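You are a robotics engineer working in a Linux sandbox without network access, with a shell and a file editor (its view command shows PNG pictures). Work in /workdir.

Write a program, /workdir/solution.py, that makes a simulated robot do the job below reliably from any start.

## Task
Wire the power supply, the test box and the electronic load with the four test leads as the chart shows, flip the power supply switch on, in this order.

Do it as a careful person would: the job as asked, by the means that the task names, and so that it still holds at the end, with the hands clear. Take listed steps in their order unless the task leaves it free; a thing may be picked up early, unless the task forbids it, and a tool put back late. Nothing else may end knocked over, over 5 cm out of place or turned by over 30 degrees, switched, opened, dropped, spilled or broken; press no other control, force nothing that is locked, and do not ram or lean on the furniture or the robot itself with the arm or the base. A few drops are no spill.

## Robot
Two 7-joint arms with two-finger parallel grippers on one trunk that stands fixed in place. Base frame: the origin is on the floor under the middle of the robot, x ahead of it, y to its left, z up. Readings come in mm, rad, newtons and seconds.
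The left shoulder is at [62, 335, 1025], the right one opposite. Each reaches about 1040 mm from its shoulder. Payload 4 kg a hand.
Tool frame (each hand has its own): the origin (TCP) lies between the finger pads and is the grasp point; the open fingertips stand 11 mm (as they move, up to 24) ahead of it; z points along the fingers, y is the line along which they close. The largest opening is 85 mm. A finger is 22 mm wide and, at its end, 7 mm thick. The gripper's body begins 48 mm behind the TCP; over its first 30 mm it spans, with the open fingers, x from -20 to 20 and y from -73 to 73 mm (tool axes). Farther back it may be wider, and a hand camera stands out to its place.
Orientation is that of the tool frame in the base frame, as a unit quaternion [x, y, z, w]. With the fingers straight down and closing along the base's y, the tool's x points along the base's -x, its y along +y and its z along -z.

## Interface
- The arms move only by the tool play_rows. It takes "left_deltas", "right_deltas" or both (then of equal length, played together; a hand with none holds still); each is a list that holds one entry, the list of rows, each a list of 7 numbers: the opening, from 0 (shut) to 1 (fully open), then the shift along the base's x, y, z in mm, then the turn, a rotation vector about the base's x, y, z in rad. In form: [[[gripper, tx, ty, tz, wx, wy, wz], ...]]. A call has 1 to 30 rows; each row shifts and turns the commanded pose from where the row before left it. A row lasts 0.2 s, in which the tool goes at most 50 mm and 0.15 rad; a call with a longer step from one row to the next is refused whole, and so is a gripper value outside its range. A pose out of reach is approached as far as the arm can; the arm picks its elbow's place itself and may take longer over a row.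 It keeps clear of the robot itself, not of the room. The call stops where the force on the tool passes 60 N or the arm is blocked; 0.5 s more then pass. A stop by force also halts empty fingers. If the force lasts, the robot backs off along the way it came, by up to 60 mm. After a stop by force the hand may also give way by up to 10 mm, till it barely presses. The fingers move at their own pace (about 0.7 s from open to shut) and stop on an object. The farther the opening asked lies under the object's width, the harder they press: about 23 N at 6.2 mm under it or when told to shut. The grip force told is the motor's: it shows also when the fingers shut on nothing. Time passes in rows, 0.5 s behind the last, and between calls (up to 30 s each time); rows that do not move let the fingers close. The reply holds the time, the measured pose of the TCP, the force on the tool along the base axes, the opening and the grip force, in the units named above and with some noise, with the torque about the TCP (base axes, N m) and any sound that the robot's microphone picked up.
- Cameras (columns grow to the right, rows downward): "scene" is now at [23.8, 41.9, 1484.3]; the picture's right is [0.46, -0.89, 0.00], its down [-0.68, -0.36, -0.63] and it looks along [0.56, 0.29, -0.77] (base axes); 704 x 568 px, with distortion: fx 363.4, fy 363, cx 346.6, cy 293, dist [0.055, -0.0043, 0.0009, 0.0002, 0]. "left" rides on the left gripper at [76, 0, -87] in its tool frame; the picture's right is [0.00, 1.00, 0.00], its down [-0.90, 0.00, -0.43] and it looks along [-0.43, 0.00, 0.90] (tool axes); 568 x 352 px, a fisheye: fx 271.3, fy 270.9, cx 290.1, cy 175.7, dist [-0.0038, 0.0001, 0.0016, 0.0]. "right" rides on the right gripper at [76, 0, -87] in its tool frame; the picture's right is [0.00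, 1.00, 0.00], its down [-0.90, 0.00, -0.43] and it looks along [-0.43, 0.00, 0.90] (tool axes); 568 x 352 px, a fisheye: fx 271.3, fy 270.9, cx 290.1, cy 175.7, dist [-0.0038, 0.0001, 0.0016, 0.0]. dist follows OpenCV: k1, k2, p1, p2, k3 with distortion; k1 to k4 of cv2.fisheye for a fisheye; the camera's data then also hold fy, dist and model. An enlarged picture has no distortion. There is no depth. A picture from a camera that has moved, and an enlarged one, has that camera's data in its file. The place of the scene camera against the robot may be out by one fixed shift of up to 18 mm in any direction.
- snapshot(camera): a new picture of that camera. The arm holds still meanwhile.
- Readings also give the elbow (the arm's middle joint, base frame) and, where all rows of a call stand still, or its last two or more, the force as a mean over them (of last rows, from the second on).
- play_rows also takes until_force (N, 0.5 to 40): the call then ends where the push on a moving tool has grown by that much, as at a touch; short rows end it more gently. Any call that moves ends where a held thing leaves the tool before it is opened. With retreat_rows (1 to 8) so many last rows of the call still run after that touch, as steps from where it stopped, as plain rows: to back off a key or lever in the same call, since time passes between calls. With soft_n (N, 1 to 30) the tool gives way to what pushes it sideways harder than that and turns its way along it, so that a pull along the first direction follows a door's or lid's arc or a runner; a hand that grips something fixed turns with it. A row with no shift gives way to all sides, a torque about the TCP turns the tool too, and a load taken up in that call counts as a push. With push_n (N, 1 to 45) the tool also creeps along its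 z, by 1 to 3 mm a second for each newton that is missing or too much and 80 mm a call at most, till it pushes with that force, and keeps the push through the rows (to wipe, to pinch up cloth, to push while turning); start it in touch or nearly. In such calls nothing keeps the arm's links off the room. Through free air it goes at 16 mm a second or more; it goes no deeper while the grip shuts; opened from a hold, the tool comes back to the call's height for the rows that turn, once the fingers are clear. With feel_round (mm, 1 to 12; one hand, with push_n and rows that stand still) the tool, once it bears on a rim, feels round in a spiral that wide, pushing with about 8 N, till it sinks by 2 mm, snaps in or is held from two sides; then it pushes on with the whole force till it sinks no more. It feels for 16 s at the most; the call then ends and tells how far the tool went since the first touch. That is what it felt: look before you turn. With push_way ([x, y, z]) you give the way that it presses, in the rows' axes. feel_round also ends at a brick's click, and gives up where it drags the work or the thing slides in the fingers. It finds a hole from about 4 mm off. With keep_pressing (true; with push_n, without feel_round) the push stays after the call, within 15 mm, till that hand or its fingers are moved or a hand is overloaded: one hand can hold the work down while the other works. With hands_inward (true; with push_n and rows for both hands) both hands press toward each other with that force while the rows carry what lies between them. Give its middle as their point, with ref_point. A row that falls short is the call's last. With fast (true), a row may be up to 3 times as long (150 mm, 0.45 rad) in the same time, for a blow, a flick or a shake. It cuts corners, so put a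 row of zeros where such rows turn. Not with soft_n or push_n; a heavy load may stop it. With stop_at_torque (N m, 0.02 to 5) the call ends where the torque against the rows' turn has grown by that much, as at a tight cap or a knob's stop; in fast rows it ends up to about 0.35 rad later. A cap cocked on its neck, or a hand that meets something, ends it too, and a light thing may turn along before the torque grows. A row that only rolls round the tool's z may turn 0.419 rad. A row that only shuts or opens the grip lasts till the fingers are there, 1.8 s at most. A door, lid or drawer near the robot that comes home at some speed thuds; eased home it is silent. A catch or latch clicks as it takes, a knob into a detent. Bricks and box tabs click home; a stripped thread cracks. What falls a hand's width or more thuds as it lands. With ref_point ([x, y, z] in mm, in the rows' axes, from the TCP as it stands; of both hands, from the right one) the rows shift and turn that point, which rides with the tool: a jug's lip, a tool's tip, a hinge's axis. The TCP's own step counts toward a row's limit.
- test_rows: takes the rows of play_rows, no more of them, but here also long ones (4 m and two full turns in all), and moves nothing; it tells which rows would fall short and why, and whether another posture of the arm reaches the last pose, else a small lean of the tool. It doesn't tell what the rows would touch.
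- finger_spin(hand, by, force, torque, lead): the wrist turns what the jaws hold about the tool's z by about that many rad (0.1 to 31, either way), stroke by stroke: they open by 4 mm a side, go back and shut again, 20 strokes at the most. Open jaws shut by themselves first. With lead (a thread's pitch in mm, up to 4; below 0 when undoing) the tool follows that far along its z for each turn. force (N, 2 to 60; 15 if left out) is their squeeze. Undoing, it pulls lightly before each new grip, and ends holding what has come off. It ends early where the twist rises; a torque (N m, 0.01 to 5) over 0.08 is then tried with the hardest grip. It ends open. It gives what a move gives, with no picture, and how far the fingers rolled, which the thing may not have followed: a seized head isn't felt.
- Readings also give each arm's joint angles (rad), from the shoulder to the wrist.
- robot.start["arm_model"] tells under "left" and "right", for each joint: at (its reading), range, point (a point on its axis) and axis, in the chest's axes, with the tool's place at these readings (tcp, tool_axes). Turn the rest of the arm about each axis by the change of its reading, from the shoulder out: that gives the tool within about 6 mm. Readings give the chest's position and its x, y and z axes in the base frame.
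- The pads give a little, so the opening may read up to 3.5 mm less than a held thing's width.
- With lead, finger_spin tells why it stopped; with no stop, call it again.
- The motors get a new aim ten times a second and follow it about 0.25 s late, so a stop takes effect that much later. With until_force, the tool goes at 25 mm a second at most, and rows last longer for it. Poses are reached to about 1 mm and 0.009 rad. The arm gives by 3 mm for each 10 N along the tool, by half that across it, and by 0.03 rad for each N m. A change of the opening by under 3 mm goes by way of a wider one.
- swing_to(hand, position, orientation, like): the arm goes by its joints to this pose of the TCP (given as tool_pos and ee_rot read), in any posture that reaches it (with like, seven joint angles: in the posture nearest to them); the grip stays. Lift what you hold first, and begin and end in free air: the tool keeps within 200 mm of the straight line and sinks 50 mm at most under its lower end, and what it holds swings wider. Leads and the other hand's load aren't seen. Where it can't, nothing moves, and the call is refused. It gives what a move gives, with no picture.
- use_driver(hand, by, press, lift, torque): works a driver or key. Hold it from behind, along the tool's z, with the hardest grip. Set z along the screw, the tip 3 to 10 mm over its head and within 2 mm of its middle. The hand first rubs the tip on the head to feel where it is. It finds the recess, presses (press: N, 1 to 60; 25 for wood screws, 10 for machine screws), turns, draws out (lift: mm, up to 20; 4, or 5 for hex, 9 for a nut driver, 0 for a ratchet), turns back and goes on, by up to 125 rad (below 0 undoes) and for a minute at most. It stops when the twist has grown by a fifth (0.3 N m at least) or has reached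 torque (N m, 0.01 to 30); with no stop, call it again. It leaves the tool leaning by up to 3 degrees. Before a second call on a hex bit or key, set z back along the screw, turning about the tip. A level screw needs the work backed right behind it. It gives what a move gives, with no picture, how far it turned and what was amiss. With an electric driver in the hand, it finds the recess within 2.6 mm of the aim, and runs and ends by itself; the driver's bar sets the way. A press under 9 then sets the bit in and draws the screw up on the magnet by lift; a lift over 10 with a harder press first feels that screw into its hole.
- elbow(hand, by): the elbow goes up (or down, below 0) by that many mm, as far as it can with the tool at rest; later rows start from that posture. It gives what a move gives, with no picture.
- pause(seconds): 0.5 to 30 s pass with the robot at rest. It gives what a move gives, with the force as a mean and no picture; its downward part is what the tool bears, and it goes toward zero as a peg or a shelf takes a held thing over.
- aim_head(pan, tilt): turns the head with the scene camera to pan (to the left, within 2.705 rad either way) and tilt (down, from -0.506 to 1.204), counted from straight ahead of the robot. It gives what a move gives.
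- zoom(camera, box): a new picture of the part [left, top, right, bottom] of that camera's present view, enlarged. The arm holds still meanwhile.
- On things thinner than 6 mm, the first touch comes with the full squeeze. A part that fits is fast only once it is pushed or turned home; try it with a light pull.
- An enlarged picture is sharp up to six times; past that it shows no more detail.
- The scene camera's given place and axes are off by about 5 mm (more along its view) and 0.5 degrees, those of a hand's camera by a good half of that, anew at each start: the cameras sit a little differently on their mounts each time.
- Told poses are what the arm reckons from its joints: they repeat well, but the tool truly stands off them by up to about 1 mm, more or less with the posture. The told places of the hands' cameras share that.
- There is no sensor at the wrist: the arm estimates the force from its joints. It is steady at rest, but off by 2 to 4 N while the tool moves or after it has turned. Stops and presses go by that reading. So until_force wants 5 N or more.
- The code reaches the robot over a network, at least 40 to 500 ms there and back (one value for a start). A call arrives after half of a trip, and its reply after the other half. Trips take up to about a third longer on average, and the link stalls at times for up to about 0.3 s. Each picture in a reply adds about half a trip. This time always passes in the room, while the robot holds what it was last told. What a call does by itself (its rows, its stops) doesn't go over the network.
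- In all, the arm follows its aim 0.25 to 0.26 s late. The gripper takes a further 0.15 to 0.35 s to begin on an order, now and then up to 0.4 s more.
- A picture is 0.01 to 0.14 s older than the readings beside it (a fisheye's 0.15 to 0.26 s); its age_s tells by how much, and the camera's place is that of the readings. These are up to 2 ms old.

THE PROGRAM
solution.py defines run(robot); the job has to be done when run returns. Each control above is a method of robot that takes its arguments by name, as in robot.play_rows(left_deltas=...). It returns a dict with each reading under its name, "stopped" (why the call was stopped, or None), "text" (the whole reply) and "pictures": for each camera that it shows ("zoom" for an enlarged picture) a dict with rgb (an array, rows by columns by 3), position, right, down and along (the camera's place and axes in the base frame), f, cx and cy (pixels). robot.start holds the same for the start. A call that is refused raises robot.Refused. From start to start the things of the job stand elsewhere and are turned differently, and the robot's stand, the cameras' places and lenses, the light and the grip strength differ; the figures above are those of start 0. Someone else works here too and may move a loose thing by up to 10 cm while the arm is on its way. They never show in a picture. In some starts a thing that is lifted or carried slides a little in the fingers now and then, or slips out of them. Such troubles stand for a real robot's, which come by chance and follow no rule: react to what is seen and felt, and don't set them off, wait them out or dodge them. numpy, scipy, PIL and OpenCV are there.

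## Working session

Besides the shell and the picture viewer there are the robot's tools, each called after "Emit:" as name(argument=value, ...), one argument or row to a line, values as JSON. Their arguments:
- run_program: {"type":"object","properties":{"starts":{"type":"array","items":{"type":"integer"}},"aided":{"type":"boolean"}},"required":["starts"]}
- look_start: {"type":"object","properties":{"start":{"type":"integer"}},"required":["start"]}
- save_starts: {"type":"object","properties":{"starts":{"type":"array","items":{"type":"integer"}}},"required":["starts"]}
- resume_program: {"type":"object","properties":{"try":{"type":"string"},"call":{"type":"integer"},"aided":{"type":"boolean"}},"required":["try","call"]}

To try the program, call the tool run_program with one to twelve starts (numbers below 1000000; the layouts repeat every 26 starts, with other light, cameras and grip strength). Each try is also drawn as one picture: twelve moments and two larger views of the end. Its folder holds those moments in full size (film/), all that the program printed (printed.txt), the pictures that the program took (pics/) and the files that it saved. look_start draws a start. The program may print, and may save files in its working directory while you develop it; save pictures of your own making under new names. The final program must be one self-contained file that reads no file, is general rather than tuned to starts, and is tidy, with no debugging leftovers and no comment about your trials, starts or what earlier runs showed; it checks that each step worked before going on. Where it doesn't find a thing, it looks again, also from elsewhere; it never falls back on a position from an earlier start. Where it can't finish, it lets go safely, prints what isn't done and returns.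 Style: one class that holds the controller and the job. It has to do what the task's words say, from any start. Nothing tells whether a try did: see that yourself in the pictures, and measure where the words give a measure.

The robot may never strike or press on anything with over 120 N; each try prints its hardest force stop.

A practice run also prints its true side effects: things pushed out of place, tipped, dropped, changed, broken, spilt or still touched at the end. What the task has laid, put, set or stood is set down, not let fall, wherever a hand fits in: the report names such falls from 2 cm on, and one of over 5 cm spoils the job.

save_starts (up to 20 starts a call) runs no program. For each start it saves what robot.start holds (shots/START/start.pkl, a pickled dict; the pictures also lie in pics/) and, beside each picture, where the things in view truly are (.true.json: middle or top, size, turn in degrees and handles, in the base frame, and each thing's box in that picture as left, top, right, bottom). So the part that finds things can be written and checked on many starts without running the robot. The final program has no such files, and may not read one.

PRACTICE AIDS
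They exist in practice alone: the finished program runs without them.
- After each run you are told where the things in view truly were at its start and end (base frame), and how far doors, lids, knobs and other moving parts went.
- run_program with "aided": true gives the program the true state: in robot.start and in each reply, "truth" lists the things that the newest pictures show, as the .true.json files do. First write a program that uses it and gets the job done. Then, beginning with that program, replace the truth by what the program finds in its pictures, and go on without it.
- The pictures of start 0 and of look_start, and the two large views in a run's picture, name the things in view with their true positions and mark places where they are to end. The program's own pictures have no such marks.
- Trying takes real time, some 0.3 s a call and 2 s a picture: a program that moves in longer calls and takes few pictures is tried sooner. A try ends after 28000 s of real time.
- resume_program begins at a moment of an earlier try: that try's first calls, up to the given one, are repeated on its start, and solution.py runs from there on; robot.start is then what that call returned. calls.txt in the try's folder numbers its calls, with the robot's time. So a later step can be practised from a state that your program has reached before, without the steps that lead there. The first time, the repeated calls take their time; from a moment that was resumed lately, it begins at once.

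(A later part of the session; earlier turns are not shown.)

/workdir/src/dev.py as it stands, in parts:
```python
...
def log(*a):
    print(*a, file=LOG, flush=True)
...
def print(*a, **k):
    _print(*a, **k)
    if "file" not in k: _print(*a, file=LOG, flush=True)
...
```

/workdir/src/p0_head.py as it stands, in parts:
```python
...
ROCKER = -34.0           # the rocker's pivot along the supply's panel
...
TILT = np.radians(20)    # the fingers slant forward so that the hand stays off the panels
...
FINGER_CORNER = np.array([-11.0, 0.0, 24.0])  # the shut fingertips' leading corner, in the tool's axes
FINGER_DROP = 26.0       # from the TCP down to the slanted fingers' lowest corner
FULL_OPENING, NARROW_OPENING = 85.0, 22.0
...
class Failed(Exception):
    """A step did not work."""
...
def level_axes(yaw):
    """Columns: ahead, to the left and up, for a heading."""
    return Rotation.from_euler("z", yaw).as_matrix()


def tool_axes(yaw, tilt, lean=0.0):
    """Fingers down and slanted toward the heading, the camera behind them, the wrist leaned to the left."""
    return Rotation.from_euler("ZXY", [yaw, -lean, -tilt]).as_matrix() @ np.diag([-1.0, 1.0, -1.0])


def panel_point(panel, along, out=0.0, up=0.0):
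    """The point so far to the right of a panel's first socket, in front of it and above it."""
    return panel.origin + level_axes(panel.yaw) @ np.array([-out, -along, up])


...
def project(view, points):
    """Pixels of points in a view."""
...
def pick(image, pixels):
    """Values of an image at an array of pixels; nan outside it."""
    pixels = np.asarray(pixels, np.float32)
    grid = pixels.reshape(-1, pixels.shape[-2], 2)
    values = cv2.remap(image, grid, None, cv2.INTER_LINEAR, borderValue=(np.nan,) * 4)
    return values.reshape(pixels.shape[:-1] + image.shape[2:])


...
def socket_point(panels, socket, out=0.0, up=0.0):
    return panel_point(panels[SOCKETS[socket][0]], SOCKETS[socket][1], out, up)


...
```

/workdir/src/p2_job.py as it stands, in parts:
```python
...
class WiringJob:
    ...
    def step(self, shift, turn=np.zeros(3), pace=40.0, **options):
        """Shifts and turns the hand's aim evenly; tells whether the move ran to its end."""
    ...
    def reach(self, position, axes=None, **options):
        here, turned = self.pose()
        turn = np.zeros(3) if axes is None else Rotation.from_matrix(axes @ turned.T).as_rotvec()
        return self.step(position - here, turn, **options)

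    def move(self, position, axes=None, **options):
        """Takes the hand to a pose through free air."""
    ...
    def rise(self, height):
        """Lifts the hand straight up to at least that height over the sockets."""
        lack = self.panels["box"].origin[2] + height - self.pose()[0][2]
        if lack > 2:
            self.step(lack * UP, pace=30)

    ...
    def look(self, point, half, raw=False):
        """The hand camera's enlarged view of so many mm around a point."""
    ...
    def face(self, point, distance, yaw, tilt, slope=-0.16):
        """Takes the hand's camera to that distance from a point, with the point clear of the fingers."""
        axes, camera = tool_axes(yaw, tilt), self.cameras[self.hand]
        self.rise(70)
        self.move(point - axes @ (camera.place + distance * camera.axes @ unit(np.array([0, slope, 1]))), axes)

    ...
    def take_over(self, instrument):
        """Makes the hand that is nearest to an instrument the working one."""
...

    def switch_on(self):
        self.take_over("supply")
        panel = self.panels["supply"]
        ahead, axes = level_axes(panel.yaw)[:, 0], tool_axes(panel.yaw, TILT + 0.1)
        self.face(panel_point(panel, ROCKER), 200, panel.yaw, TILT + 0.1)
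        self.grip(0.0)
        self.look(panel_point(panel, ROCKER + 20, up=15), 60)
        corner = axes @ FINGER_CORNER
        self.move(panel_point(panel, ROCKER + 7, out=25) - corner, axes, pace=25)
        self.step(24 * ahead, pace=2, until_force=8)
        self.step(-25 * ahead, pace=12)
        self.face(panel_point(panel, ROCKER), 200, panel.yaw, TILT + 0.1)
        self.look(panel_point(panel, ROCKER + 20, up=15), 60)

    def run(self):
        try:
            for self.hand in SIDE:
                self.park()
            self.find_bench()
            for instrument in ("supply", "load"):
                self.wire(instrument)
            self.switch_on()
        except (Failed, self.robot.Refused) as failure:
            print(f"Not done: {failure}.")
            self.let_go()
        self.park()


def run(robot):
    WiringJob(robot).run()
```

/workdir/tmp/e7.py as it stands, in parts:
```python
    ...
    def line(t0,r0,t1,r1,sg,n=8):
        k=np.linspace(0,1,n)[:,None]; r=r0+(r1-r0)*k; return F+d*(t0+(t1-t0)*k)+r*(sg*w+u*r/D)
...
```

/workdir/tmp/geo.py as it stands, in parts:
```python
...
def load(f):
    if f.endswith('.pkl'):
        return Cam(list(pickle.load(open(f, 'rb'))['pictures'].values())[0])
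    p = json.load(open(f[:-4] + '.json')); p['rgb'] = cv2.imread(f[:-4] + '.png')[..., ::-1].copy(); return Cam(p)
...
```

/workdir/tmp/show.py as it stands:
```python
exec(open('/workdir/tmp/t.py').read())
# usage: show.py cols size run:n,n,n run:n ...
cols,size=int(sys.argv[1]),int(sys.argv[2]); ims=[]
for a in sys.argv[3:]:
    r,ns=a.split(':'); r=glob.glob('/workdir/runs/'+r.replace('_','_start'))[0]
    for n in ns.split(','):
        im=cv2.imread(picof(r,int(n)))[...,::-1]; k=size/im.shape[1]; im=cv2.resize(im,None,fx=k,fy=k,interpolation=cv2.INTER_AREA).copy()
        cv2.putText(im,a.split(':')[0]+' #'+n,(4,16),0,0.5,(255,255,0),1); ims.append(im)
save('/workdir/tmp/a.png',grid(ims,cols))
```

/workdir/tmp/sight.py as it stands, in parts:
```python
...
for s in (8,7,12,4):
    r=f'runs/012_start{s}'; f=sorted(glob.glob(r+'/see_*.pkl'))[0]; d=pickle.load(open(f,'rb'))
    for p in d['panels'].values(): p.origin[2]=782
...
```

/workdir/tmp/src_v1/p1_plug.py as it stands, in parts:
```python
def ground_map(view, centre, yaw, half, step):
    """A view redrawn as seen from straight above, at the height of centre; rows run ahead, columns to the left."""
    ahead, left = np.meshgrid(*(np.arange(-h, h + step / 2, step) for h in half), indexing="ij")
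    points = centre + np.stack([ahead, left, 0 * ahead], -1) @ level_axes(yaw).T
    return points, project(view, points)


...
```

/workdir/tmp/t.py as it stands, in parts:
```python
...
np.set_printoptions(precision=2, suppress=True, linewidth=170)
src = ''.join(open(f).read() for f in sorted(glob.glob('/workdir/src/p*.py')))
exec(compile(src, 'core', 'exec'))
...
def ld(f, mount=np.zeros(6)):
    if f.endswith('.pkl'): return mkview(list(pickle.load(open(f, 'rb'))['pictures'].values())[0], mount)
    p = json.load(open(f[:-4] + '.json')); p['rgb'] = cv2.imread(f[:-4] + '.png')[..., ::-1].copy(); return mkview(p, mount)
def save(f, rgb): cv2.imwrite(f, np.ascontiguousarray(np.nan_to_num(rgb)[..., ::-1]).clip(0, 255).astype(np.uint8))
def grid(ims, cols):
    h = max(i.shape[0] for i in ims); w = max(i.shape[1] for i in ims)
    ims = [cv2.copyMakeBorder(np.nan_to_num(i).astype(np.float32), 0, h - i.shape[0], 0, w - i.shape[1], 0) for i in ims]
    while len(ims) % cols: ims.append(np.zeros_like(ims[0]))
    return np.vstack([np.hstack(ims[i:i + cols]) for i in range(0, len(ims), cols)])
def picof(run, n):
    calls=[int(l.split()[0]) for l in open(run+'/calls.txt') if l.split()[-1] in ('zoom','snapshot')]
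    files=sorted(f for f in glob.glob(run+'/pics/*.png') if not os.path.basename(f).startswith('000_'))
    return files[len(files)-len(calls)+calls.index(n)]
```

View /workdir/tmp/a.png

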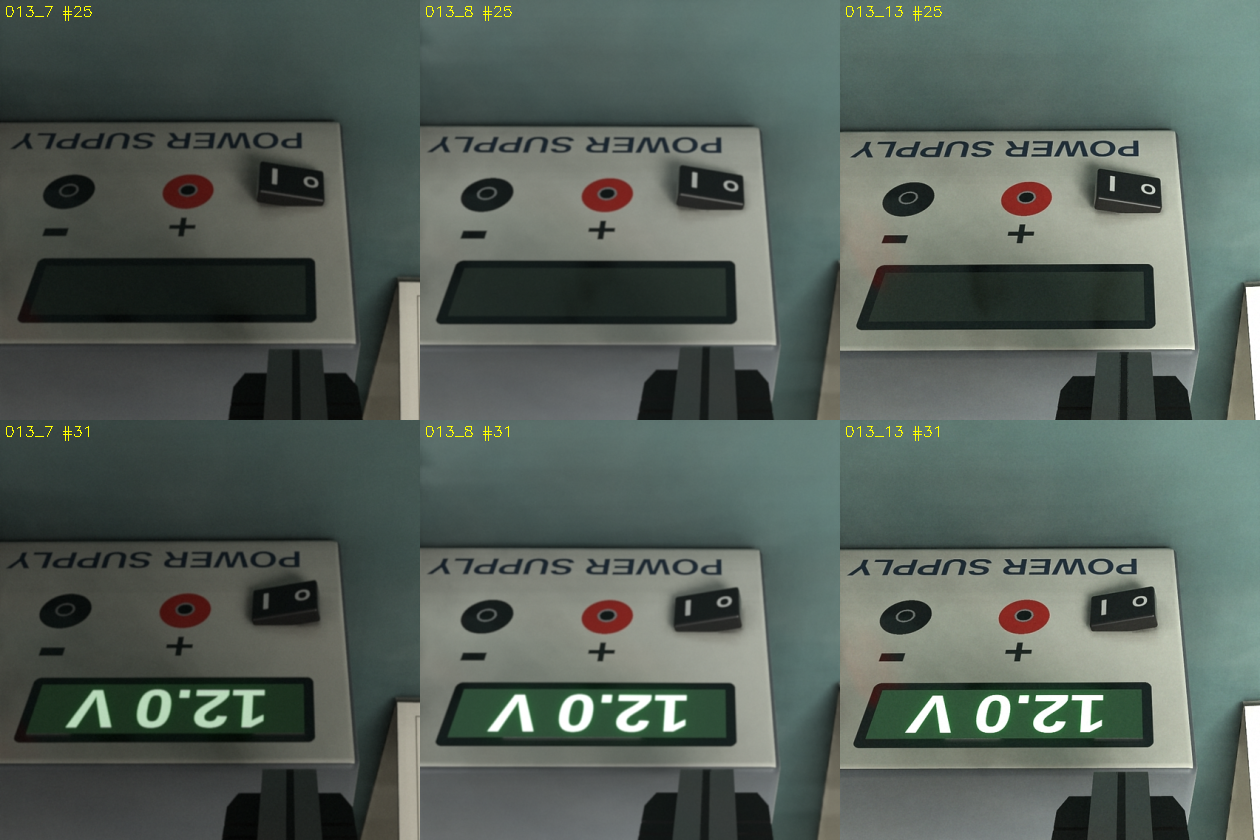

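```bash
cd /workdir && cat > tmp/disp.py <<'E'
exec(open('/workdir/tmp/t.py').read())
ims=[]
for r,o,y,m in (('013_start8',[711,190.1,782.4],-3.9,[2.4,5.3,-3.5,.2,0,.1]),('013_start7',[651.1,292.5,782.6],1.5,[2.4,.1,-2.2,-.1,-.2,-.1])):
  for n in (25,31):
    m2=np.r_[m[:3],np.radians(m[3:])]; v=ld(picof('/workdir/runs/'+r,n),m2); P=SimpleNamespace(origin=np.array(o),yaw=np.radians(y))
    pts=np.array([[panel_point(P,a,up=u) for a in np.arange(-60,60,.25)] for u in np.arange(70,-20,-.25)])
    im=np.nan_to_num(pick(v.rgb,project(v,pts))).copy()
    for k in range(0,480,40): cv2.line(im,(k,0),(k,6),(255,255,0))
    for k in range(0,360,40): cv2.line(im,(0,k),(6,k),(255,255,0))
    ims.append(im)
    d=pick(v.rgb,project(v,[[panel_point(P,a,up=u) for a in range(-25,35)] for u in range(27,42)]))[...,1]
    w=pick(v.rgb,project(v,[[panel_point(P,a,up=u) for a in range(-25,35)] for u in (54,56)]))[...,1]
    print(np.percentile(d,90),np.median(d),np.median(w))
save('/workdir/tmp/a.png',grid(ims[:2],2))
E
python3 tmp/disp.py
```

```text
125.625 41.145508 86.41113
254.10664 89.22998 110.91211
70.03223 24.9375 75.11719
213.49638 52.692383 69.0918
```

View /workdir/tmp/a.png

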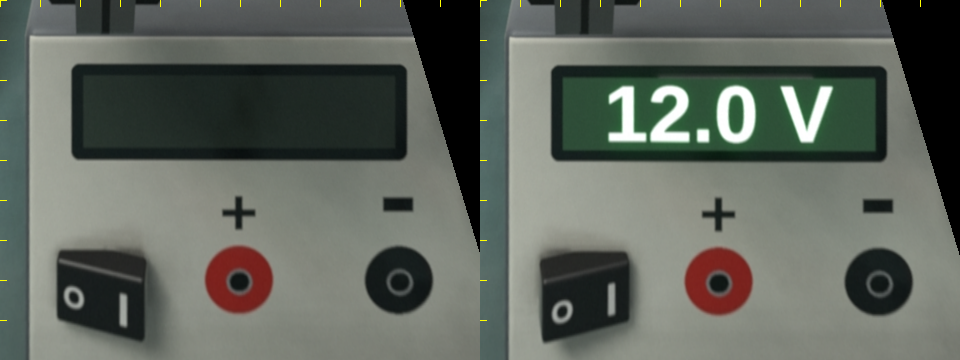

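```bash
cd /workdir && cat > tmp/ed.py <<'E'
def sub(f, a, b):
    s = open(f).read(); assert s.count(a) == 1, (f, a[:60], s.count(a)); open(f, 'w').write(s.replace(a, b))
def between(f, a, b, new):
    s = open(f).read(); i = s.index(a); j = s.index(b, i); open(f, 'w').write(s[:i] + new + s[j:])
p0, p1, p2, dev = ['/workdir/src/' + n for n in ('p0_head.py', 'p1_plug.py', 'p2_job.py', 'dev.py')]
E
python3 - <<'E'
exec(open('/workdir/tmp/ed.py').read())
sub(p0, 'FINGER_DROP = 26.0', 'FINGER_DROP = 26.5')
between(p2, '    def switch_on(self', '    def run(self', '''    def display_lit(self):
        """Whether the supply's display shows digits that outshine the panel above them."""
        panel = self.panels["supply"]
        self.face(panel_point(panel, 0, up=30), 200, panel.yaw, 1.3 * TILT)
        view = self.look(panel_point(panel, 0, up=40), 45)
        digits, ground = (pick(view.rgb, project(view, [[panel_point(panel, along, up=up) for along in range(-28, 29)]
                                                        for up in ups]))[..., 1] for ups in (range(37, 47), (57, 58)))
        return np.percentile(digits, 90) > 0.8 * np.median(ground)

    def switch_on(self):
        """Presses the "I" half of the supply's rocker with the shut fingers till the display lights up."""
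        self.take_over("supply")
        panel = self.panels["supply"]
        ahead, axes = level_axes(panel.yaw)[:, 0], tool_axes(panel.yaw, 1.3 * TILT)
        self.openings[self.hand] = 0.0
        for travel, most in ((24, 8), (25.5, 11), (27, 14)):
            self.rise(130)
            start = panel_point(panel, ROCKER + 7, out=25) - axes @ FINGER_CORNER
            self.move(start - 90 * axes[:, 2], axes)
            self.move(start, pace=15)
            self.step(travel * ahead, pace=2, until_force=most)
            self.reach(start, pace=12)
            if self.display_lit():
                return
        raise Failed("the supply does not come on")

''')
E
sed -i 's/^MODE = .*/MODE = "full"/; s/^HALF = .*/HALF = (2,)/' src/dev.py && ./build.sh dev
```

```text
1147 solution.py
```

Emit:
run_program(
  starts=[0,7,8,9,13,20],
  aided=true,
)

```text
start 0: the program ran to its end; ended at 412 s after 279 calls; force stops 0; side effects: none; picture: runs/014_start0/film.png
truly, at the start (base frame, mm): black test lead middle [412.0, 473.0, 743.0]; black plug middle [423.0, 579.0, 746.0], turned -23.0 degrees; black plug middle [482.0, 560.0, 746.0], turned -23.0 degrees; red test lead middle [452.0, 348.0, 744.0]; red plug middle [496.0, 449.0, 746.0], turned -35.0 degrees; red plug middle [542.0, 407.0, 746.0], turned -42.0 degrees; blue test lead middle [475.0, 292.0, 744.0]; blue plug middle [557.0, 359.0, 747.0], turned -68.0 degrees; blue plug middle [586.0, 302.0, 746.0], turned -69.0 degrees; yellow test lead middle [686.0, 175.0, 743.0]; yellow plug middle [710.0, 284.0, 746.0], turned -28.0 degrees; yellow plug middle [762.0, 249.0, 746.0], turned -28.0 degrees; power supply switch middle [473.0, 649.0, 782.0], turned to -12.0 degrees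 (shut -12.0, open 12.0); new tip middle [269.0, 629.0, 783.0], turned -45.0 degrees; power supply middle [559.0, 664.0, 792.0], turned -46.0 degrees; burnt tip middle [325.0, 686.0, 783.0], turned -45.0 degrees
truly, at the end (base frame, mm): black test lead middle [483.0, 486.0, 774.0]; black plug middle [595.0, 491.0, 782.0], turned -45.0 degrees; black plug middle [517.0, 588.0, 782.0], turned -34.0 degrees; red test lead middle [532.0, 491.0, 782.0]; red plug middle [571.0, 514.0, 782.0], turned -45.0 degrees; red plug middle [490.0, 617.0, 782.0], turned -44.0 degrees; blue test lead middle [643.0, 376.0, 781.0]; blue plug middle [692.0, 395.0, 782.0], turned -45.0 degrees; blue plug middle [754.0, 337.0, 782.0], turned -48.0 degrees; yellow test lead middle [657.0, 295.0, 762.0]; yellow plug middle [667.0, 418.0, 782.0], turned -45.0 degrees; yellow plug middle [782.0, 308.0, 782.0], turned -47.0 degrees; power supply switch middle [474.0, 649.0, 782.0], turned to 12.0 degrees (shut -12.0, open 12.0); new tip middle [269.0, 629.0, 783.0], turned -45.0 degrees; burnt tip middle [325.0, 686.0, 783.0], turned -45.0 degrees; tip stand middle [297.0, 658.0, 751.0], turned 45.0 degrees
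truly, parts that move: power supply switch turns from -12 (shut) to 12 (open) degrees: -12 at the start, -12 to 12 on the way, 12 at the end
end [#279 t412 l] [0, 1, 2, 3, 6, 7, 8, 9] real 854

start 7: the program ran to its end; ended at 440 s after 273 calls; force stops 0; side effects: none; picture: runs/014_start7/film.png
truly, at the start (base frame, mm): black test lead middle [412.0, 267.0, 743.0]; black plug middle [517.0, 286.0, 746.0], turned -97.0 degrees; black plug middle [515.0, 223.0, 746.0], turned -97.0 degrees; red test lead middle [422.0, 131.0, 743.0]; red plug middle [527.0, 171.0, 746.0], turned -85.0 degrees; red plug middle [525.0, 108.0, 746.0], turned -85.0 degrees; blue test lead middle [474.0, 28.0, 743.0]; blue plug middle [581.0, 35.0, 746.0], turned -104.0 degrees; blue plug middle [570.0, -26.0, 746.0], turned -104.0 degrees; yellow test lead middle [454.0, -170.0, 743.0]; yellow plug middle [523.0, -83.0, 746.0], turned -54.0 degrees; yellow plug middle [554.0, -136.0, 746.0], turned -54.0 degrees; power supply switch middle [648.0, 324.0, 782.0], turned to -12.0 degrees (shut -12.0, open 12.0); new tip middle [485.0, 455.0, 783.0], turned -90.0 degrees; burnt tip middle [565.0, 455.0, 783.0], turned -90.0 degrees; tip stand middle [525.0, 455.0, 751.0], turned 0.0 degrees
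truly, at the end (base frame, mm): black test lead middle [531.0, 194.0, 763.0]; black plug middle [642.0, 250.0, 782.0], turned -88.0 degrees; black plug middle [619.0, 126.0, 782.0], turned -90.0 degrees; red test lead middle [547.0, 234.0, 765.0]; red plug middle [618.0, 160.0, 782.0], turned -91.0 degrees; red plug middle [640.0, 290.0, 782.0], turned -88.0 degrees; blue test lead middle [581.0, 9.0, 818.0]; blue plug middle [626.0, -72.0, 782.0], turned -100.0 degrees; blue plug middle [618.0, -10.0, 782.0], turned -90.0 degrees; yellow test lead middle [523.0, -50.0, 773.0]; yellow plug middle [619.0, 24.0, 782.0], turned -89.0 degrees; yellow plug middle [620.0, -112.0, 782.0], turned -99.0 degrees; power supply switch middle [648.0, 324.0, 782.0], turned to -12.0 degrees (shut -12.0, open 12.0); new tip middle [485.0, 455.0, 783.0], turned -90.0 degrees; screw terminal middle [490.0, -475.0, 757.0], turned 90.0 degrees; burnt tip middle [565.0, 455.0, 783.0], turned -90.0 degrees
truly, parts that move: power supply switch turns from -12 (shut) to 12 (open) degrees: -12 at the start, -12 to -12 on the way, -12 at the end
Not done: the right hand cannot get to [586.  25. 867.].
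end [#273 t440 r] [0, 1, 2, 3, 7, 8, 9] real 894

start 8: the program ran to its end; ended at 422 s after 293 calls; force stops 0; side effects: none; picture: runs/014_start8/film.png
truly, at the start (base frame, mm): black test lead middle [541.0, 105.0, 743.0]; black plug middle [624.0, 171.0, 746.0], turned -69.0 degrees; black plug middle [652.0, 115.0, 746.0], turned -69.0 degrees; red test lead middle [503.0, -4.0, 743.0]; red plug middle [590.0, 67.0, 746.0], turned -66.0 degrees; red plug middle [607.0, 7.0, 746.0], turned -66.0 degrees; blue test lead middle [462.0, -89.0, 743.0]; blue plug middle [565.0, -60.0, 746.0], turned -91.0 degrees; blue plug middle [567.0, -122.0, 746.0], turned -91.0 degrees; yellow test lead middle [505.0, -304.0, 743.0]; yellow plug middle [569.0, -212.0, 746.0], turned -51.0 degrees; yellow plug middle [603.0, -264.0, 746.0], turned -51.0 degrees; power supply switch middle [711.0, 225.0, 782.0], turned to -12.0 degrees (shut -12.0, open 12.0); new tip middle [535.0, 355.0, 783.0], turned -90.0 degrees; burnt tip middle [615.0, 355.0, 783.0], turned -90.0 degrees; tip stand middle [575.0, 355.0, 751.0], turned 0.0 degrees
truly, at the end (base frame, mm): black test lead middle [585.0, 104.0, 763.0]; black plug middle [697.0, 151.0, 782.0], turned -94.0 degrees; black plug middle [669.0, 26.0, 782.0], turned -90.0 degrees; red test lead middle [587.0, 120.0, 766.0]; red plug middle [700.0, 191.0, 782.0], turned -93.0 degrees; red plug middle [669.0, 60.0, 782.0], turned -90.0 degrees; blue test lead middle [585.0, -157.0, 763.0]; blue plug middle [687.0, -190.0, 782.0], turned -94.0 degrees; blue plug middle [669.0, -110.0, 782.0], turned -90.0 degrees; yellow test lead middle [580.0, -157.0, 763.0]; yellow plug middle [668.0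, -76.0, 782.0], turned -90.0 degrees; yellow plug middle [684.0, -230.0, 782.0], turned -94.0 degrees; power supply switch middle [711.0, 224.0, 782.0], turned to 12.0 degrees (shut -12.0, open 12.0); new tip middle [535.0, 355.0, 783.0], turned -90.0 degrees; sleeve nut middle [490.0, 450.0, 747.0], turned -90.0 degrees; tip sleeve middle [490.0, 520.0, 760.0], turned -90.0 degrees
truly, parts that move: power supply switch turns from -12 (shut) to 12 (open) degrees: -12 at the start, -12 to 12 on the way, 12 at the end
end [#293 t422 l] [0, 1, 2, 3, 6, 7, 8, 9] real 833

start 9: the program ran to its end; ended at 397 s after 279 calls; force stops 0; side effects: none; picture: runs/014_start9/film.png
truly, at the start (base frame, mm): black test lead middle [493.0, 147.0, 744.0]; black plug middle [591.0, 191.0, 746.0], turned -81.0 degrees; black plug middle [602.0, 132.0, 747.0], turned -83.0 degrees; red test lead middle [502.0, 84.0, 744.0]; red plug middle [609.0, 45.0, 746.0], turned -124.0 degrees; red plug middle [565.0, 1.0, 746.0], turned -126.0 degrees; blue test lead middle [478.0, -86.0, 743.0]; blue plug middle [577.0, -47.0, 746.0], turned -85.0 degrees; blue plug middle [586.0, -108.0, 746.0], turned -85.0 degrees; yellow test lead middle [406.0, -198.0, 742.0]; yellow plug middle [507.0, -151.0, 746.0], turned -81.0 degrees; yellow plug middle [511.0, -213.0, 746.0], turned -81.0 degrees; power supply switch middle [676.0, 217.0, 782.0], turned to -12.0 degrees (shut -12.0, open 12.0); new tip middle [535.0, 355.0, 783.0], turned -90.0 degrees; burnt tip middle [615.0, 355.0, 783.0], turned -90.0 degrees; tip stand middle [575.0, 355.0, 751.0], turned 0.0 degrees
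truly, at the end (base frame, mm): black test lead middle [582.0, 100.0, 773.0]; black plug middle [662.0, 22.0, 782.0], turned -88.0 degrees; black plug middle [669.0, 143.0, 782.0], turned 90.0 degrees; red test lead middle [579.0, 124.0, 769.0]; red plug middle [661.0, 56.0, 782.0], turned -88.0 degrees; red plug middle [666.0, 182.0, 782.0], turned -89.0 degrees; blue test lead middle [590.0, -168.0, 763.0]; blue plug middle [689.0, -195.0, 782.0], turned -91.0 degrees; blue plug middle [668.0, -114.0, 782.0], turned -87.0 degrees; yellow test lead middle [581.0, -165.0, 762.0]; yellow plug middle [667.0, -80.0, 782.0], turned -88.0 degrees; yellow plug middle [688.0, -235.0, 782.0], turned -91.0 degrees; power supply switch middle [676.0, 216.0, 782.0], turned to 12.0 degrees (shut -12.0, open 12.0); sleeve nut middle [490.0, 450.0, 747.0], turned -90.0 degrees; tip sleeve middle [490.0, 520.0, 760.0], turned -90.0 degrees; new tip middle [535.0, 355.0, 783.0], turned -90.0 degrees
truly, parts that move: power supply switch turns from -12 (shut) to 12 (open) degrees: -12 at the start, -12 to 12 on the way, 12 at the end
end [#279 t397 l] [0, 1, 2, 3, 6, 7, 8, 9] real 789

start 13: the program ran to its end; ended at 410 s after 289 calls; force stops 0; side effects: none; picture: runs/014_start13/film.png
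truly, at the start (base frame, mm): black test lead middle [495.0, 231.0, 743.0]; black plug middle [593.0, 273.0, 746.0], turned -84.0 degrees; black plug middle [605.0, 212.0, 746.0], turned -84.0 degrees; red test lead middle [519.0, 124.0, 743.0]; red plug middle [625.0, 161.0, 746.0], turned -86.0 degrees; red plug middle [621.0, 99.0, 746.0], turned -86.0 degrees; blue test lead middle [506.0, -51.0, 743.0]; blue plug middle [582.0, 25.0, 746.0], turned -62.0 degrees; blue plug middle [614.0, -29.0, 746.0], turned -62.0 degrees; yellow test lead middle [434.0, -95.0, 744.0]; yellow plug middle [542.0, -119.0, 747.0], turned -113.0 degrees; yellow plug middle [511.0, -170.0, 746.0], turned -121.0 degrees; power supply switch middle [693.0, 278.0, 782.0], turned to -12.0 degrees (shut -12.0, open 12.0); new tip middle [535.0, 405.0, 783.0], turned -90.0 degrees; burnt tip middle [615.0, 405.0, 783.0], turned -90.0 degrees; tip stand middle [575.0, 405.0, 751.0], turned 0.0 degrees
truly, at the end (base frame, mm): black test lead middle [576.0, 156.0, 765.0]; black plug middle [678.0, 204.0, 782.0], turned -94.0 degrees; black plug middle [668.0, 76.0, 782.0], turned -90.0 degrees; red test lead middle [577.0, 171.0, 763.0]; red plug middle [681.0, 244.0, 782.0], turned -94.0 degrees; red plug middle [668.0, 110.0, 782.0], turned -90.0 degrees; blue test lead middle [577.0, -108.0, 761.0]; blue plug middle [668.0, -60.0, 782.0], turned -90.0 degrees; blue plug middle [686.0, -146.0, 782.0], turned -94.0 degrees; yellow test lead middle [622.0, -93.0, 771.0]; yellow plug middle [684.0, -186.0, 782.0], turned -94.0 degrees; yellow plug middle [669.0, -26.0, 782.0], turned -90.0 degrees; power supply switch middle [693.0, 277.0, 782.0], turned to 12.0 degrees (shut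 -12.0, open 12.0); new tip middle [535.0, 405.0, 783.0], turned -90.0 degrees; sleeve nut middle [490.0, 500.0, 747.0], turned -90.0 degrees; tip sleeve middle [490.0, 570.0, 760.0], turned -90.0 degrees
truly, parts that move: power supply switch turns from -12 (shut) to 12 (open) degrees: -12 at the start, -12 to 12 on the way, 12 at the end
end [#289 t410 l] [0, 1, 2, 3, 6, 7, 8, 9] real 792

start 20: the program ran to its end; ended at 349 s after 189 calls; force stops 0; side effects: none; picture: runs/014_start20/film.png
truly, at the start (base frame, mm): black test lead middle [514.0, 214.0, 744.0]; black plug middle [619.0, 241.0, 746.0], turned -92.0 degrees; black plug middle [618.0, 180.0, 746.0], turned -90.0 degrees; red test lead middle [526.0, 145.0, 744.0]; red plug middle [638.0, 128.0, 746.0], turned -112.0 degrees; red plug middle [605.0, 75.0, 746.0], turned -115.0 degrees; blue test lead middle [469.0, -115.0, 743.0]; blue plug middle [558.0, -56.0, 746.0], turned -74.0 degrees; blue plug middle [579.0, -115.0, 746.0], turned -74.0 degrees; yellow test lead middle [440.0, -261.0, 743.0]; yellow plug middle [525.0, -187.0, 746.0], turned -65.0 degrees; yellow plug middle [545.0, -246.0, 746.0], turned -65.0 degrees; power supply switch middle [690.0, 227.0, 782.0], turned to -12.0 degrees (shut -12.0, open 12.0); new tip middle [535.0, 355.0, 783.0], turned -90.0 degrees; burnt tip middle [615.0, 355.0, 783.0], turned -90.0 degrees; tip stand middle [575.0, 355.0, 751.0], turned 0.0 degrees
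truly, at the end (base frame, mm): black test lead middle [577.0, 93.0, 771.0]; black plug middle [688.0, 152.0, 782.0], turned -85.0 degrees; black plug middle [668.0, 26.0, 782.0], turned -90.0 degrees; red test lead middle [562.0, 64.0, 768.0]; red plug middle [625.0, 89.0, 749.0], turned 145.0 degrees; red plug middle [668.0, 60.0, 782.0], turned -90.0 degrees; blue test lead middle [469.0, -115.0, 743.0]; blue plug middle [558.0, -56.0, 746.0], turned -74.0 degrees; blue plug middle [579.0, -115.0, 746.0], turned -74.0 degrees; yellow test lead middle [440.0, -261.0, 743.0]; yellow plug middle [525.0, -187.0, 746.0], turned -65.0 degrees; yellow plug middle [545.0, -246.0, 746.0], turned -65.0 degrees; power supply switch middle [690.0, 227.0, 782.0], turned to -12.0 degrees (shut -12.0, open 12.0); new tip middle [535.0, 355.0, 783.0], turned -90.0 degrees; sleeve nut middle [490.0, 450.0, 747.0], turned -90.0 degrees; tip sleeve middle [490.0, 520.0, 760.0], turned -90.0 degrees
truly, parts that move: power supply switch turns from -12 (shut) to 12 (open) degrees: -12 at the start, -12 to -12 on the way, -12 at the end
Trying again: the red plug lies too near an instrument.
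Trying again: the red plug lies too near an instrument.
Trying again: the red plug lies too near an instrument.
Trying again: the red plug lies too near an instrument.
Trying again: the red plug lies too near an instrument.
Trying again: the red plug lies too near an instrument.
Trying again: the red plug lies too near an instrument.
Trying again: the red plug lies too near an instrument.
Trying again: the red plug lies too near an instrument.
Trying again: the red plug lies too near an instrument.
Trying again: the red plug lies too near an instrument.
Not done: the supply could not be wired.
end [#189 t348 l] [1, 2, 3] real 542
```

```bash
cd /workdir && cat > tmp/brief.py <<'E'
import sys,glob,re
for a in sys.argv[1:]:
  for r in sorted(glob.glob('/workdir/runs/'+(a.replace('_','_start') if '_' in a else a+'_*'))):
    print('==',r.split('/')[-1]); L=open(r+'/log.txt').read().splitlines(); sock=None
    for l in L:
        show=False
        if 'PLUG_IN' in l: sock=l.split()[-1]
        if any(k in l for k in ('MOVED','Trying','Not done','Traceback','Error','pop','thud','blocked','RELOC','60 N')): show=True
        if ' push ' in l:
            f=[float(x.strip('*').split('/')[1]) for x in l.split('push')[1].split()[1:]]
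            show = '*' not in l or max(f)>15.5 or 'True' not in l
        if 'SOCKET' in l:
            m=re.search(r'gap (\S+) q (\S+)',l); show=float(m[1])>2.2 or float(m[2])<0.58
        if 'held slip' in l:
            n=[float(x) for x in re.findall(r'-?\d+\.\d*',l.split('slip')[1])]
            show=abs(n[0])>3 or abs(n[1])>2 or abs(n[2])>2.5 or abs(n[3])>2.5 or abs(n[4])>4 or n[5]<0.65
        if show: print('  s%s'%sock,l.strip()[:170])
E
python3 tmp/brief.py 014_0 014_7 014_8 014_9 014_13
```

```text
== 014_start0
  s2 [#36 t61 l] push True 6.4/1
  s2 [#41 t66 l] SOCKET 2 gap 5.2 q 0.72 true [ 4.9 -0.   0. ] 90
  s7 [#170 t251 l] held slip [-1.7  0.8 -0.9] yaw,pitch [ -0.1 -15.1] q 0.66 err [-1.   1.  -2.2] tilt 75
== 014_start7
  sNone !!MOVED #24 screw terminal [490.0, -475.0, 757.0] [490.0, -545.0, 757.0]
  s2 [#38 t71 l] push True 5.4/-1
  s2 !!MOVED #43 screw terminal [490.0, -545.0, 757.0] [490.0, -475.0, 757.0]
  s2 [#43 t78 l] SOCKET 2 gap 4.8 q 0.71 true [ 4.4  2.3 -0.2] 90
  s2 !!MOVED #57 screw terminal [490.0, -475.0, 757.0] [490.0, -545.0, 757.0]
  s3 [#69 t118 l] held slip [ 3.1  1.1 -0.8] yaw,pitch [ 0.2 -0. ] q 0.69 err [ 1.8  2.3 -0.7] tilt 90
  s3 !!MOVED #83 screw terminal [490.0, -545.0, 757.0] [490.0, -475.0, 757.0]
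  s3 !!MOVED #83 screw terminal [490.0, -475.0, 757.0] [490.0, -545.0, 757.0]
  s1 !!MOVED #110 screw terminal [490.0, -545.0, 757.0] [490.0, -475.0, 757.0]
  s1 !!MOVED #110 screw terminal [490.0, -475.0, 757.0] [490.0, -545.0, 757.0]
  s0 !!MOVED #140 screw terminal [490.0, -545.0, 757.0] [490.0, -475.0, 757.0]
  s6 !!MOVED #266 electronic load [700.0, -122.0, 792.0] [701.0, -116.0, 792.0]
  s6 [#266 t426 r] SOCKET 6 gap -1.8 q 0.50 true [ 2.8  1.3 -2.7] 83
  s6 [#268 t429 r] SOCKET 6 gap -1.4 q 0.54 true [ 1.4  1.3 -1.7] 84
  s6 Not done: the right hand cannot get to [586.  25. 867.].
== 014_start8
  s1 [#43 t67 l] push False 6.8/0 6.8/8 6.4/12 6.2/14 5.5/15 5.6/-0
  s2 [#101 t148 l] push True 5.8/-3
  s2 [#106 t154 l] SOCKET 2 gap 4.2 q 0.72 true [ 4.2 -0.2 -0.2] 90
== 014_start9
  s2 [#38 t62 l] push True 7.4/-1
  s2 [#43 t68 l] SOCKET 2 gap 5.0 q 0.72 true [ 6.2  0.  -0.3] 90
== 014_start13
  s2 [#36 t59 l] push True 6.4/-0
  s2 [#41 t64 l] SOCKET 2 gap 5.0 q 0.73 true [ 5.2 -0.9 -0. ] 90
  s6 [#232 t332 r] held slip [-2.4  0.1  0.9] yaw,pitch [-0.2 -4.1] q 0.75 err [-1.2  0.2 -0.4] tilt 86
```

```bash
cd /workdir && grep -n -E "SOCKET|push|PLUG_IN|track" runs/014_start0/log.txt | sed -n 1,44p | cut -c1-150; echo; grep -E "SOCKET|push|PLUG_IN" runs/014_start9/log.txt | cut -c1-150; echo; tail -50 runs/014_start7/log.txt | cut -c1-150
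```

```text
31:[#32 t54 l] PLUG_IN 2
36:[#36 t61 l] push True 6.4/1
38:      track 0.3 [-0.  -0.1  0. ]
39:[#41 t66 l] SOCKET 2 gap 5.2 q 0.72 true [ 4.9 -0.   0. ] 90
42:[#49 t79 l] push True 6.3/-1 6.2/6 5.5/7 5.0/11 2.0/9* 2.0/-0*
44:      track 0.3 [0.4 0.1 0. ]
45:[#54 t86 l] SOCKET 2 gap 1.4 q 0.74 true [ 1.  -0.2  0. ] 91
54:[#64 t101 l] PLUG_IN 3
60:[#78 t119 l] push True 10.3/-0 9.6/4 7.5/6 7.0/7 6.4/9 6.1/11 5.1/13 2.4/11* 2.4/0*
62:      track 0.3 [0.1 0.3 0. ]
63:[#83 t125 l] SOCKET 3 gap 1.0 q 0.73 true [ 1.3 -0.2  0. ] 91
71:[#93 t141 l] PLUG_IN 1
77:[#101 t152 l] push True 6.4/-0 6.3/8 5.4/10 2.3/9* 2.2/-2*
79:      track 0.3 [ 0.1 -0.3  0. ]
80:[#106 t158 l] SOCKET 1 gap 0.8 q 0.71 true [ 1.6 -1.8  0. ] 91
87:[#116 t174 l] PLUG_IN 0
93:[#127 t189 l] push True 5.2/-1 5.1/6 4.6/10 4.1/12 1.1/9* 1.1/2*
95:      track 0.3 [-0.  0.  0.]
96:[#132 t195 l] SOCKET 0 gap 0.8 q 0.71 true [1.  0.5 0. ] 91
97:      track 0.3 [0.2 0.4 0. ]
98:[#134 t197 l] SOCKET 0 gap 0.8 q 0.71 true [1.4 0.7 0. ] 91
99:      track 0.3 [-0.1 -0.2  0. ]
100:[#136 t199 l] SOCKET 1 gap 1.0 q 0.71 true [ 1.8 -1.5  0. ] 91
101:      track 0.3 [-0.1  0.1  0. ]
102:[#138 t201 l] SOCKET 2 gap 1.2 q 0.73 true [1.4 0.  0. ] 90
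103:      track 0.3 [-0.5 -0.5  0. ]
104:[#140 t203 l] SOCKET 3 gap 1.0 q 0.73 true [ 0.6 -0.   0. ] 91
128:[#166 t245 l] PLUG_IN 7
134:[#178 t262 l] push True 5.8/0 5.6/6 5.2/8 4.3/11 0.5/8* 0.4/11* 0.3/2*
136:      track 0.3 [-0.1 -0.5  0. ]
137:[#183 t269 l] SOCKET 7 gap -0.2 q 0.73 true [-0.4  0.1  0.2] 90
146:[#193 t284 l] PLUG_IN 6
152:[#204 t300 l] push True 6.9/0 6.8/6 6.4/10 6.1/11 3.2/9* 3.2/2*
154:      track 0.3 [0.3 0.4 0. ]
155:[#209 t306 l] SOCKET 6 gap 1.4 q 0.77 true [1.6 0.3 0.2] 91
163:[#219 t322 l] PLUG_IN 9
169:[#231 t338 l] push True 6.2/1 6.1/6 5.3/9 4.6/11 1.0/9* 0.2/10* 0.2/3*
171:      track 0.3 [0.7 0.9 0. ]
172:[#236 t344 l] SOCKET 9 gap -0.0 q 0.76 true [0.3 1.  0.2] 90
179:[#246 t362 l] PLUG_IN 8
185:[#258 t380 l] push True 6.2/-2 6.2/5 5.8/7 5.3/9 2.4/9 0.7/10* 0.7/-0*
187:      track 0.3 None
188:[#262 t385 l] SOCKET 8 gap 0.2 q 0.71 true [0.5 0.2 0.2] 90
189:      track 0.3 [-0.4 -0.3  0. ]

[#32 t53 l] PLUG_IN 2
[#38 t62 l] push True 7.4/-1
[#43 t68 l] SOCKET 2 gap 5.0 q 0.72 true [ 6.2  0.  -0.3] 90
[#52 t80 l] push True 6.8/2 6.7/9 6.2/11 3.2/10 1.4/10* 1.3/14* 1.3/1*
[#57 t86 l] SOCKET 2 gap -0.0 q 0.74 true [ 0.8  0.2 -0.3] 90
[#67 t100 l] PLUG_IN 3
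[#79 t115 l] push True 5.6/1 5.6/7 5.2/10 4.5/11 1.1/9* 0.3/12* 0.3/1*
[#84 t121 l] SOCKET 3 gap 0.2 q 0.73 true [-0.3  0.7 -0.3] 90
[#94 t135 l] PLUG_IN 1
[#105 t148 l] push True 6.6/1 6.7/8 5.9/11 3.6/9 1.6/10* 1.5/-1*
[#110 t154 l] SOCKET 1 gap -0.2 q 0.73 true [21.6 -0.8 -0.3] 91
[#120 t170 l] PLUG_IN 0
[#130 t183 l] push True 6.8/0 6.7/6 6.0/9 2.7/9* 2.8/-2*
[#135 t188 l] SOCKET 0 gap 1.6 q 0.71 true [ 2.   1.2 -0.3] 90
[#137 t190 l] SOCKET 0 gap 1.4 q 0.72 true [ 2.4  1.2 -0.3] 90
[#139 t192 l] SOCKET 1 gap 0.4 q 0.74 true [21.7 -0.1 -0.3] 91
[#141 t194 l] SOCKET 2 gap -0.0 q 0.73 true [ 0.7  0.6 -0.3] 90
[#143 t195 l] SOCKET 3 gap -0.0 q 0.71 true [-0.8 -0.7 -0.3] 90
[#168 t248 r] PLUG_IN 9
[#179 t262 r] push True 3.9/1 3.6/8 3.1/10 -0.5/9* -1.4/10* -1.4/-1*
[#184 t267 r] SOCKET 9 gap -0.0 q 0.74 true [-0.2 -0.8 -0.3] 90
[#194 t282 r] PLUG_IN 7
[#203 t293 r] push True 4.5/-1 4.2/6 3.4/9 0.1/7* -1.1/9* -1.1/0*
[#208 t298 r] SOCKET 7 gap -0.6 q 0.73 true [-0.6 -1.6 -0.3] 91
[#218 t313 r] PLUG_IN 8
[#230 t328 r] push True 4.1/2 4.1/8 3.1/11 2.6/13 -1.0/10* -1.1/13* -1.1/3*
[#235 t333 r] SOCKET 8 gap -0.4 q 0.73 true [-0.2 -0.8 -0.3] 90
[#245 t349 r] PLUG_IN 6
[#256 t365 r] push True 4.1/-0 3.9/7 3.5/10 0.8/9 -1.0/9* -1.0/1*
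[#261 t371 r] SOCKET 6 gap -0.2 q 0.74 true [-0.9 -1.8 -0.3] 90
[#263 t372 r] SOCKET 6 gap -0.2 q 0.75 true [-0.9 -1.8 -0.3] 90
[#265 t374 r] SOCKET 7 gap -0.4 q 0.73 true [-0.7 -2.  -0.3] 90
[#267 t376 r] SOCKET 8 gap -0.2 q 0.74 true [-0.2 -0.8 -0.3] 90
[#269 t377 r] SOCKET 9 gap -0.0 q 0.74 true [ 0.2 -1.  -0.3] 90

[#193 t320 r] PLUG_IN 7
[#197 t324 r] held slip [-0.1  0.7  1.2] yaw,pitch [-0.1 -0.2] q 0.73 err [0.4 1.5 1.2] tilt 90
      socket [-0.   0.4  1. ]
   #199 stopped in row 10 (right hand): touch
      guarded [602.3  -9.5 801.4] [ 0.6  0.9 -1.7]
   #204  heard: snap
[#205 t337 r] push True 7.5/-1 7.4/5 7.2/9 6.3/10 5.9/13 3.3/12* 3.2/0*
[#206 t339 r] grip 21.0 -> 20.7 0.0 [606.6  -9.8 801.2] [-0.8  1.8  1. ]
      track 0.3 [0.5 0.2 0. ]
[#210 t343 r] SOCKET 7 gap 1.0 q 0.74 true [2.1 0.8 0.3] 91
[#212 t346 r] see [548.6 -22.5 746.7] 165
      yellow 0.95 [531.5 -73.9] 27 crowd 0.00 err [-0.2  0.2 -0.3] 0 tilt 90
      blue 0.94 [592.  34.] -11 crowd 0.09 err [ 0.2  0.4 -0.3] 1 tilt 90
[#212 t346 r] PICK blue [592.  34.]
[#215 t349 r] see [578.3  36.7 746.7] 50
      blue 0.92 [592.6  34.2] -12 crowd 0.00 err [ 0.7  0.7 -0.3] 0 tilt 90
[#219 t358 r] grip 0.0 -> 12.8 22.5 [570.1  39.  767. ] [ 0.   0.1 -1.1]
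[#220 t360 r] PLUG_IN 8
[#224 t365 r] held slip [-1.2  0.3  0.6] yaw,pitch [-0.6 -0.4] q 0.73 err [0.3 0.6 1. ] tilt 90
      socket [0.  0.  0.2]
   #226 stopped in row 10 (right hand): touch
      guarded [601.9 -95.7 802.8] [0.8 0.3 1.4]
   #230  heard: snap
[#231 t376 r] push True 7.6/-1 7.3/6 6.4/9 3.6/8 2.1/8* 2.1/-2*
[#232 t379 r] grip 21.0 -> 20.7 0.1 [606.6 -95.7 801.9] [ 1.3 -0.2  1.1]
      track 0.3 None
[#236 t383 r] SOCKET 8 gap 0.4 q 0.73 true [0.9 0.8 0.3] 90
[#238 t385 r] see [519.  -80.3 746.7] 165
      yellow 0.72 [531.5 -73.6] 27 crowd 1.00 err [-0.1  0.5 -0.3] 0 tilt 90
[#238 t385 r] PICK yellow [531.5 -73.6]
[#241 t389 r] see [519.  -79.9 746.7] 50
      yellow 0.80 [531.2 -73. ] 27 crowd 0.69 err [-0.1  1.2 -0.3] 0 tilt 90
[#245 t398 r] grip 0.0 -> 12.8 22.6 [510.6 -82.2 767. ] [-0.4 -0.7  0.6]
[#246 t400 r] PLUG_IN 6
[#252 t407 r] held slip [-0.4  0.8  1.8] yaw,pitch [0.4 1.6] q 0.71 err [-0.7  1.6  1.5] tilt 92
      socket [0.  0.3 0.1]
   #254 stopped in row 10 (right hand): touch
      guarded [601.8  24.7 802.3] [ 0.4 -1.5 -1.1]
   #258  heard: snap
[#260 t419 r] push True 7.3/-0 7.1/7 6.5/8 5.5/11 2.4/8* 1.5/11* 1.5/1*
[#261 t421 r] grip 21.0 -> 20.4 0.0 [607.   23.8 800.2] [ 0.2 -0.7  0. ]
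   !!MOVED #266 electronic load [700.0, -122.0, 792.0] [701.0, -116.0, 792.0]
      track 0.3 [1.8 0.  0. ]
[#266 t426 r] SOCKET 6 gap -1.8 q 0.50 true [ 2.8  1.3 -2.7] 83
      track 0.8 None
      track 0.3 [-1.4  0.   0. ]
[#268 t429 r] SOCKET 6 gap -1.4 q 0.54 true [ 1.4  1.3 -1.7] 84
Not done: the right hand cannot get to [586.  25. 867.].
[#271 t434 r] grip 21.0 -> 20.4 0.1 [586.4  26.9 869.9] [ 0.5 -5.4 -7.7]
end [#273 t440 r] [0, 1, 2, 3, 7, 8, 9] real 894
```

```bash
cd /workdir && python3 tmp/show.py 3 420 014_7:238,241,252,266,268 014_0:136; ls runs/014_start7/film
```

```text
00_0s.png
01_28s.png
02_50s.png
03_68s.png
04_92s.png
05_118s.png
06_149s.png
07_188s.png
08_243s.png
09_289s.png
10_360s.png
11_440s.png
```

View /workdir/tmp/a.png

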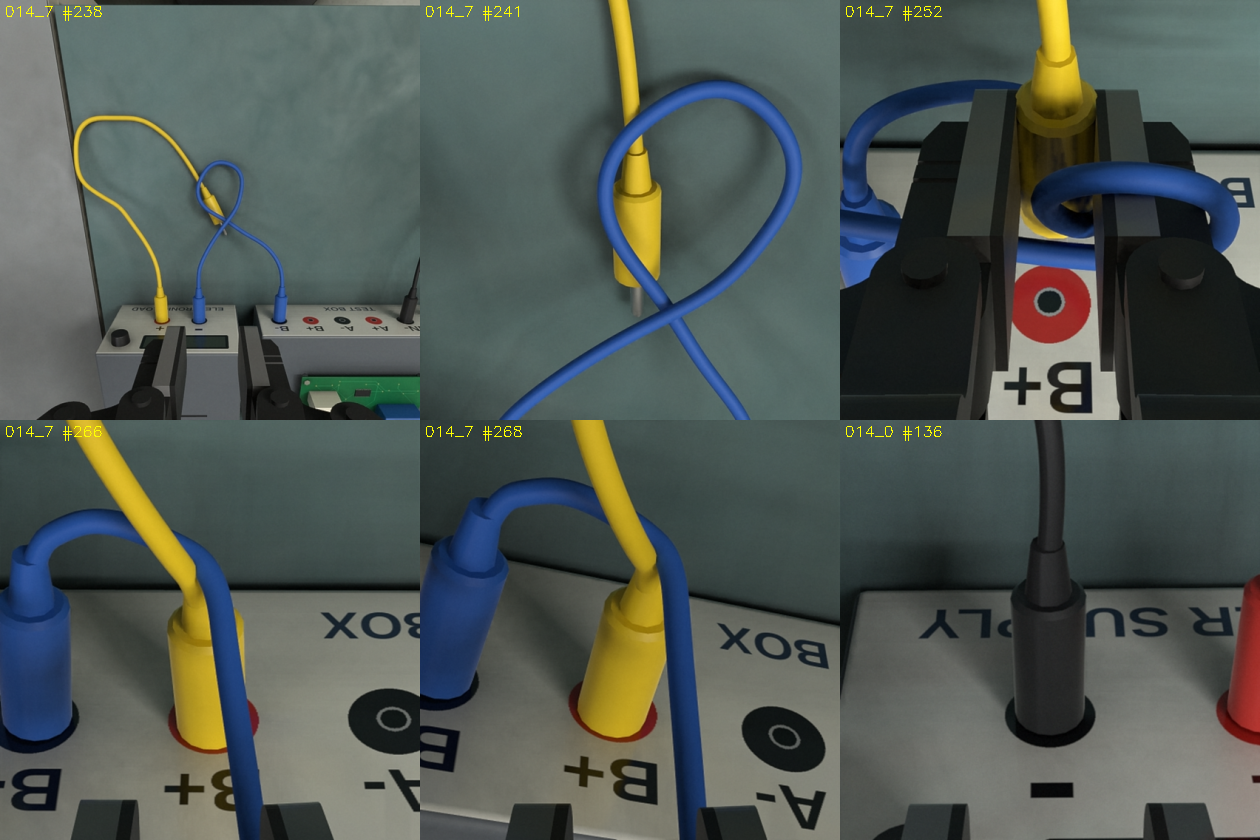

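```bash
cd /workdir && cat > tmp/seq.py <<'E'
exec(open('/workdir/tmp/t.py').read())
# overview ground maps: seq.py size run[:first:last] ...
size=int(sys.argv[1]); cols=int(sys.argv[2]); ims=[]
for a in sys.argv[3:]:
    p=a.split(':'); r=glob.glob('/workdir/runs/'+p[0].replace('_','_start'))[0]; row=[]
    for f in sorted(glob.glob(r+'/see_*.pkl')):
        d=pickle.load(open(f,'rb')); n=int(f[-7:-4])
        if d['half']<100: continue
        v=ld(picof(r,n),d['mount']); side='supply' if 'red' in d['colours'] or 'black' in d['colours'] else 'load'
        c=(socket_point(d['panels'],1 if side=='supply' else 7,out=130)+socket_point(d['panels'],2 if side=='supply' else 8,out=130))/2; c[2]=d['centre'][2]
        pts,px=ground_map(v,c,d['yaw'],(160,160),320/size); im=np.nan_to_num(pick(cv2.GaussianBlur(v.rgb,(0,0),.8),px))[::-1,::-1].copy()
        im*=110/np.median(im[im>0]); cv2.putText(im,'%s #%d'%(p[0],n),(4,size-6),0,0.5,(255,255,255),1); row.append(im)
    ims+=row[int(p[1]):int(p[2])] if len(p)>1 else row
save('/workdir/tmp/a.png',grid(ims,cols))
E
python3 tmp/seq.py 310 4 014_20:0:4 014_7:4:8 014_9:0:4 014_13:4:8
```

```text
(no output)
```

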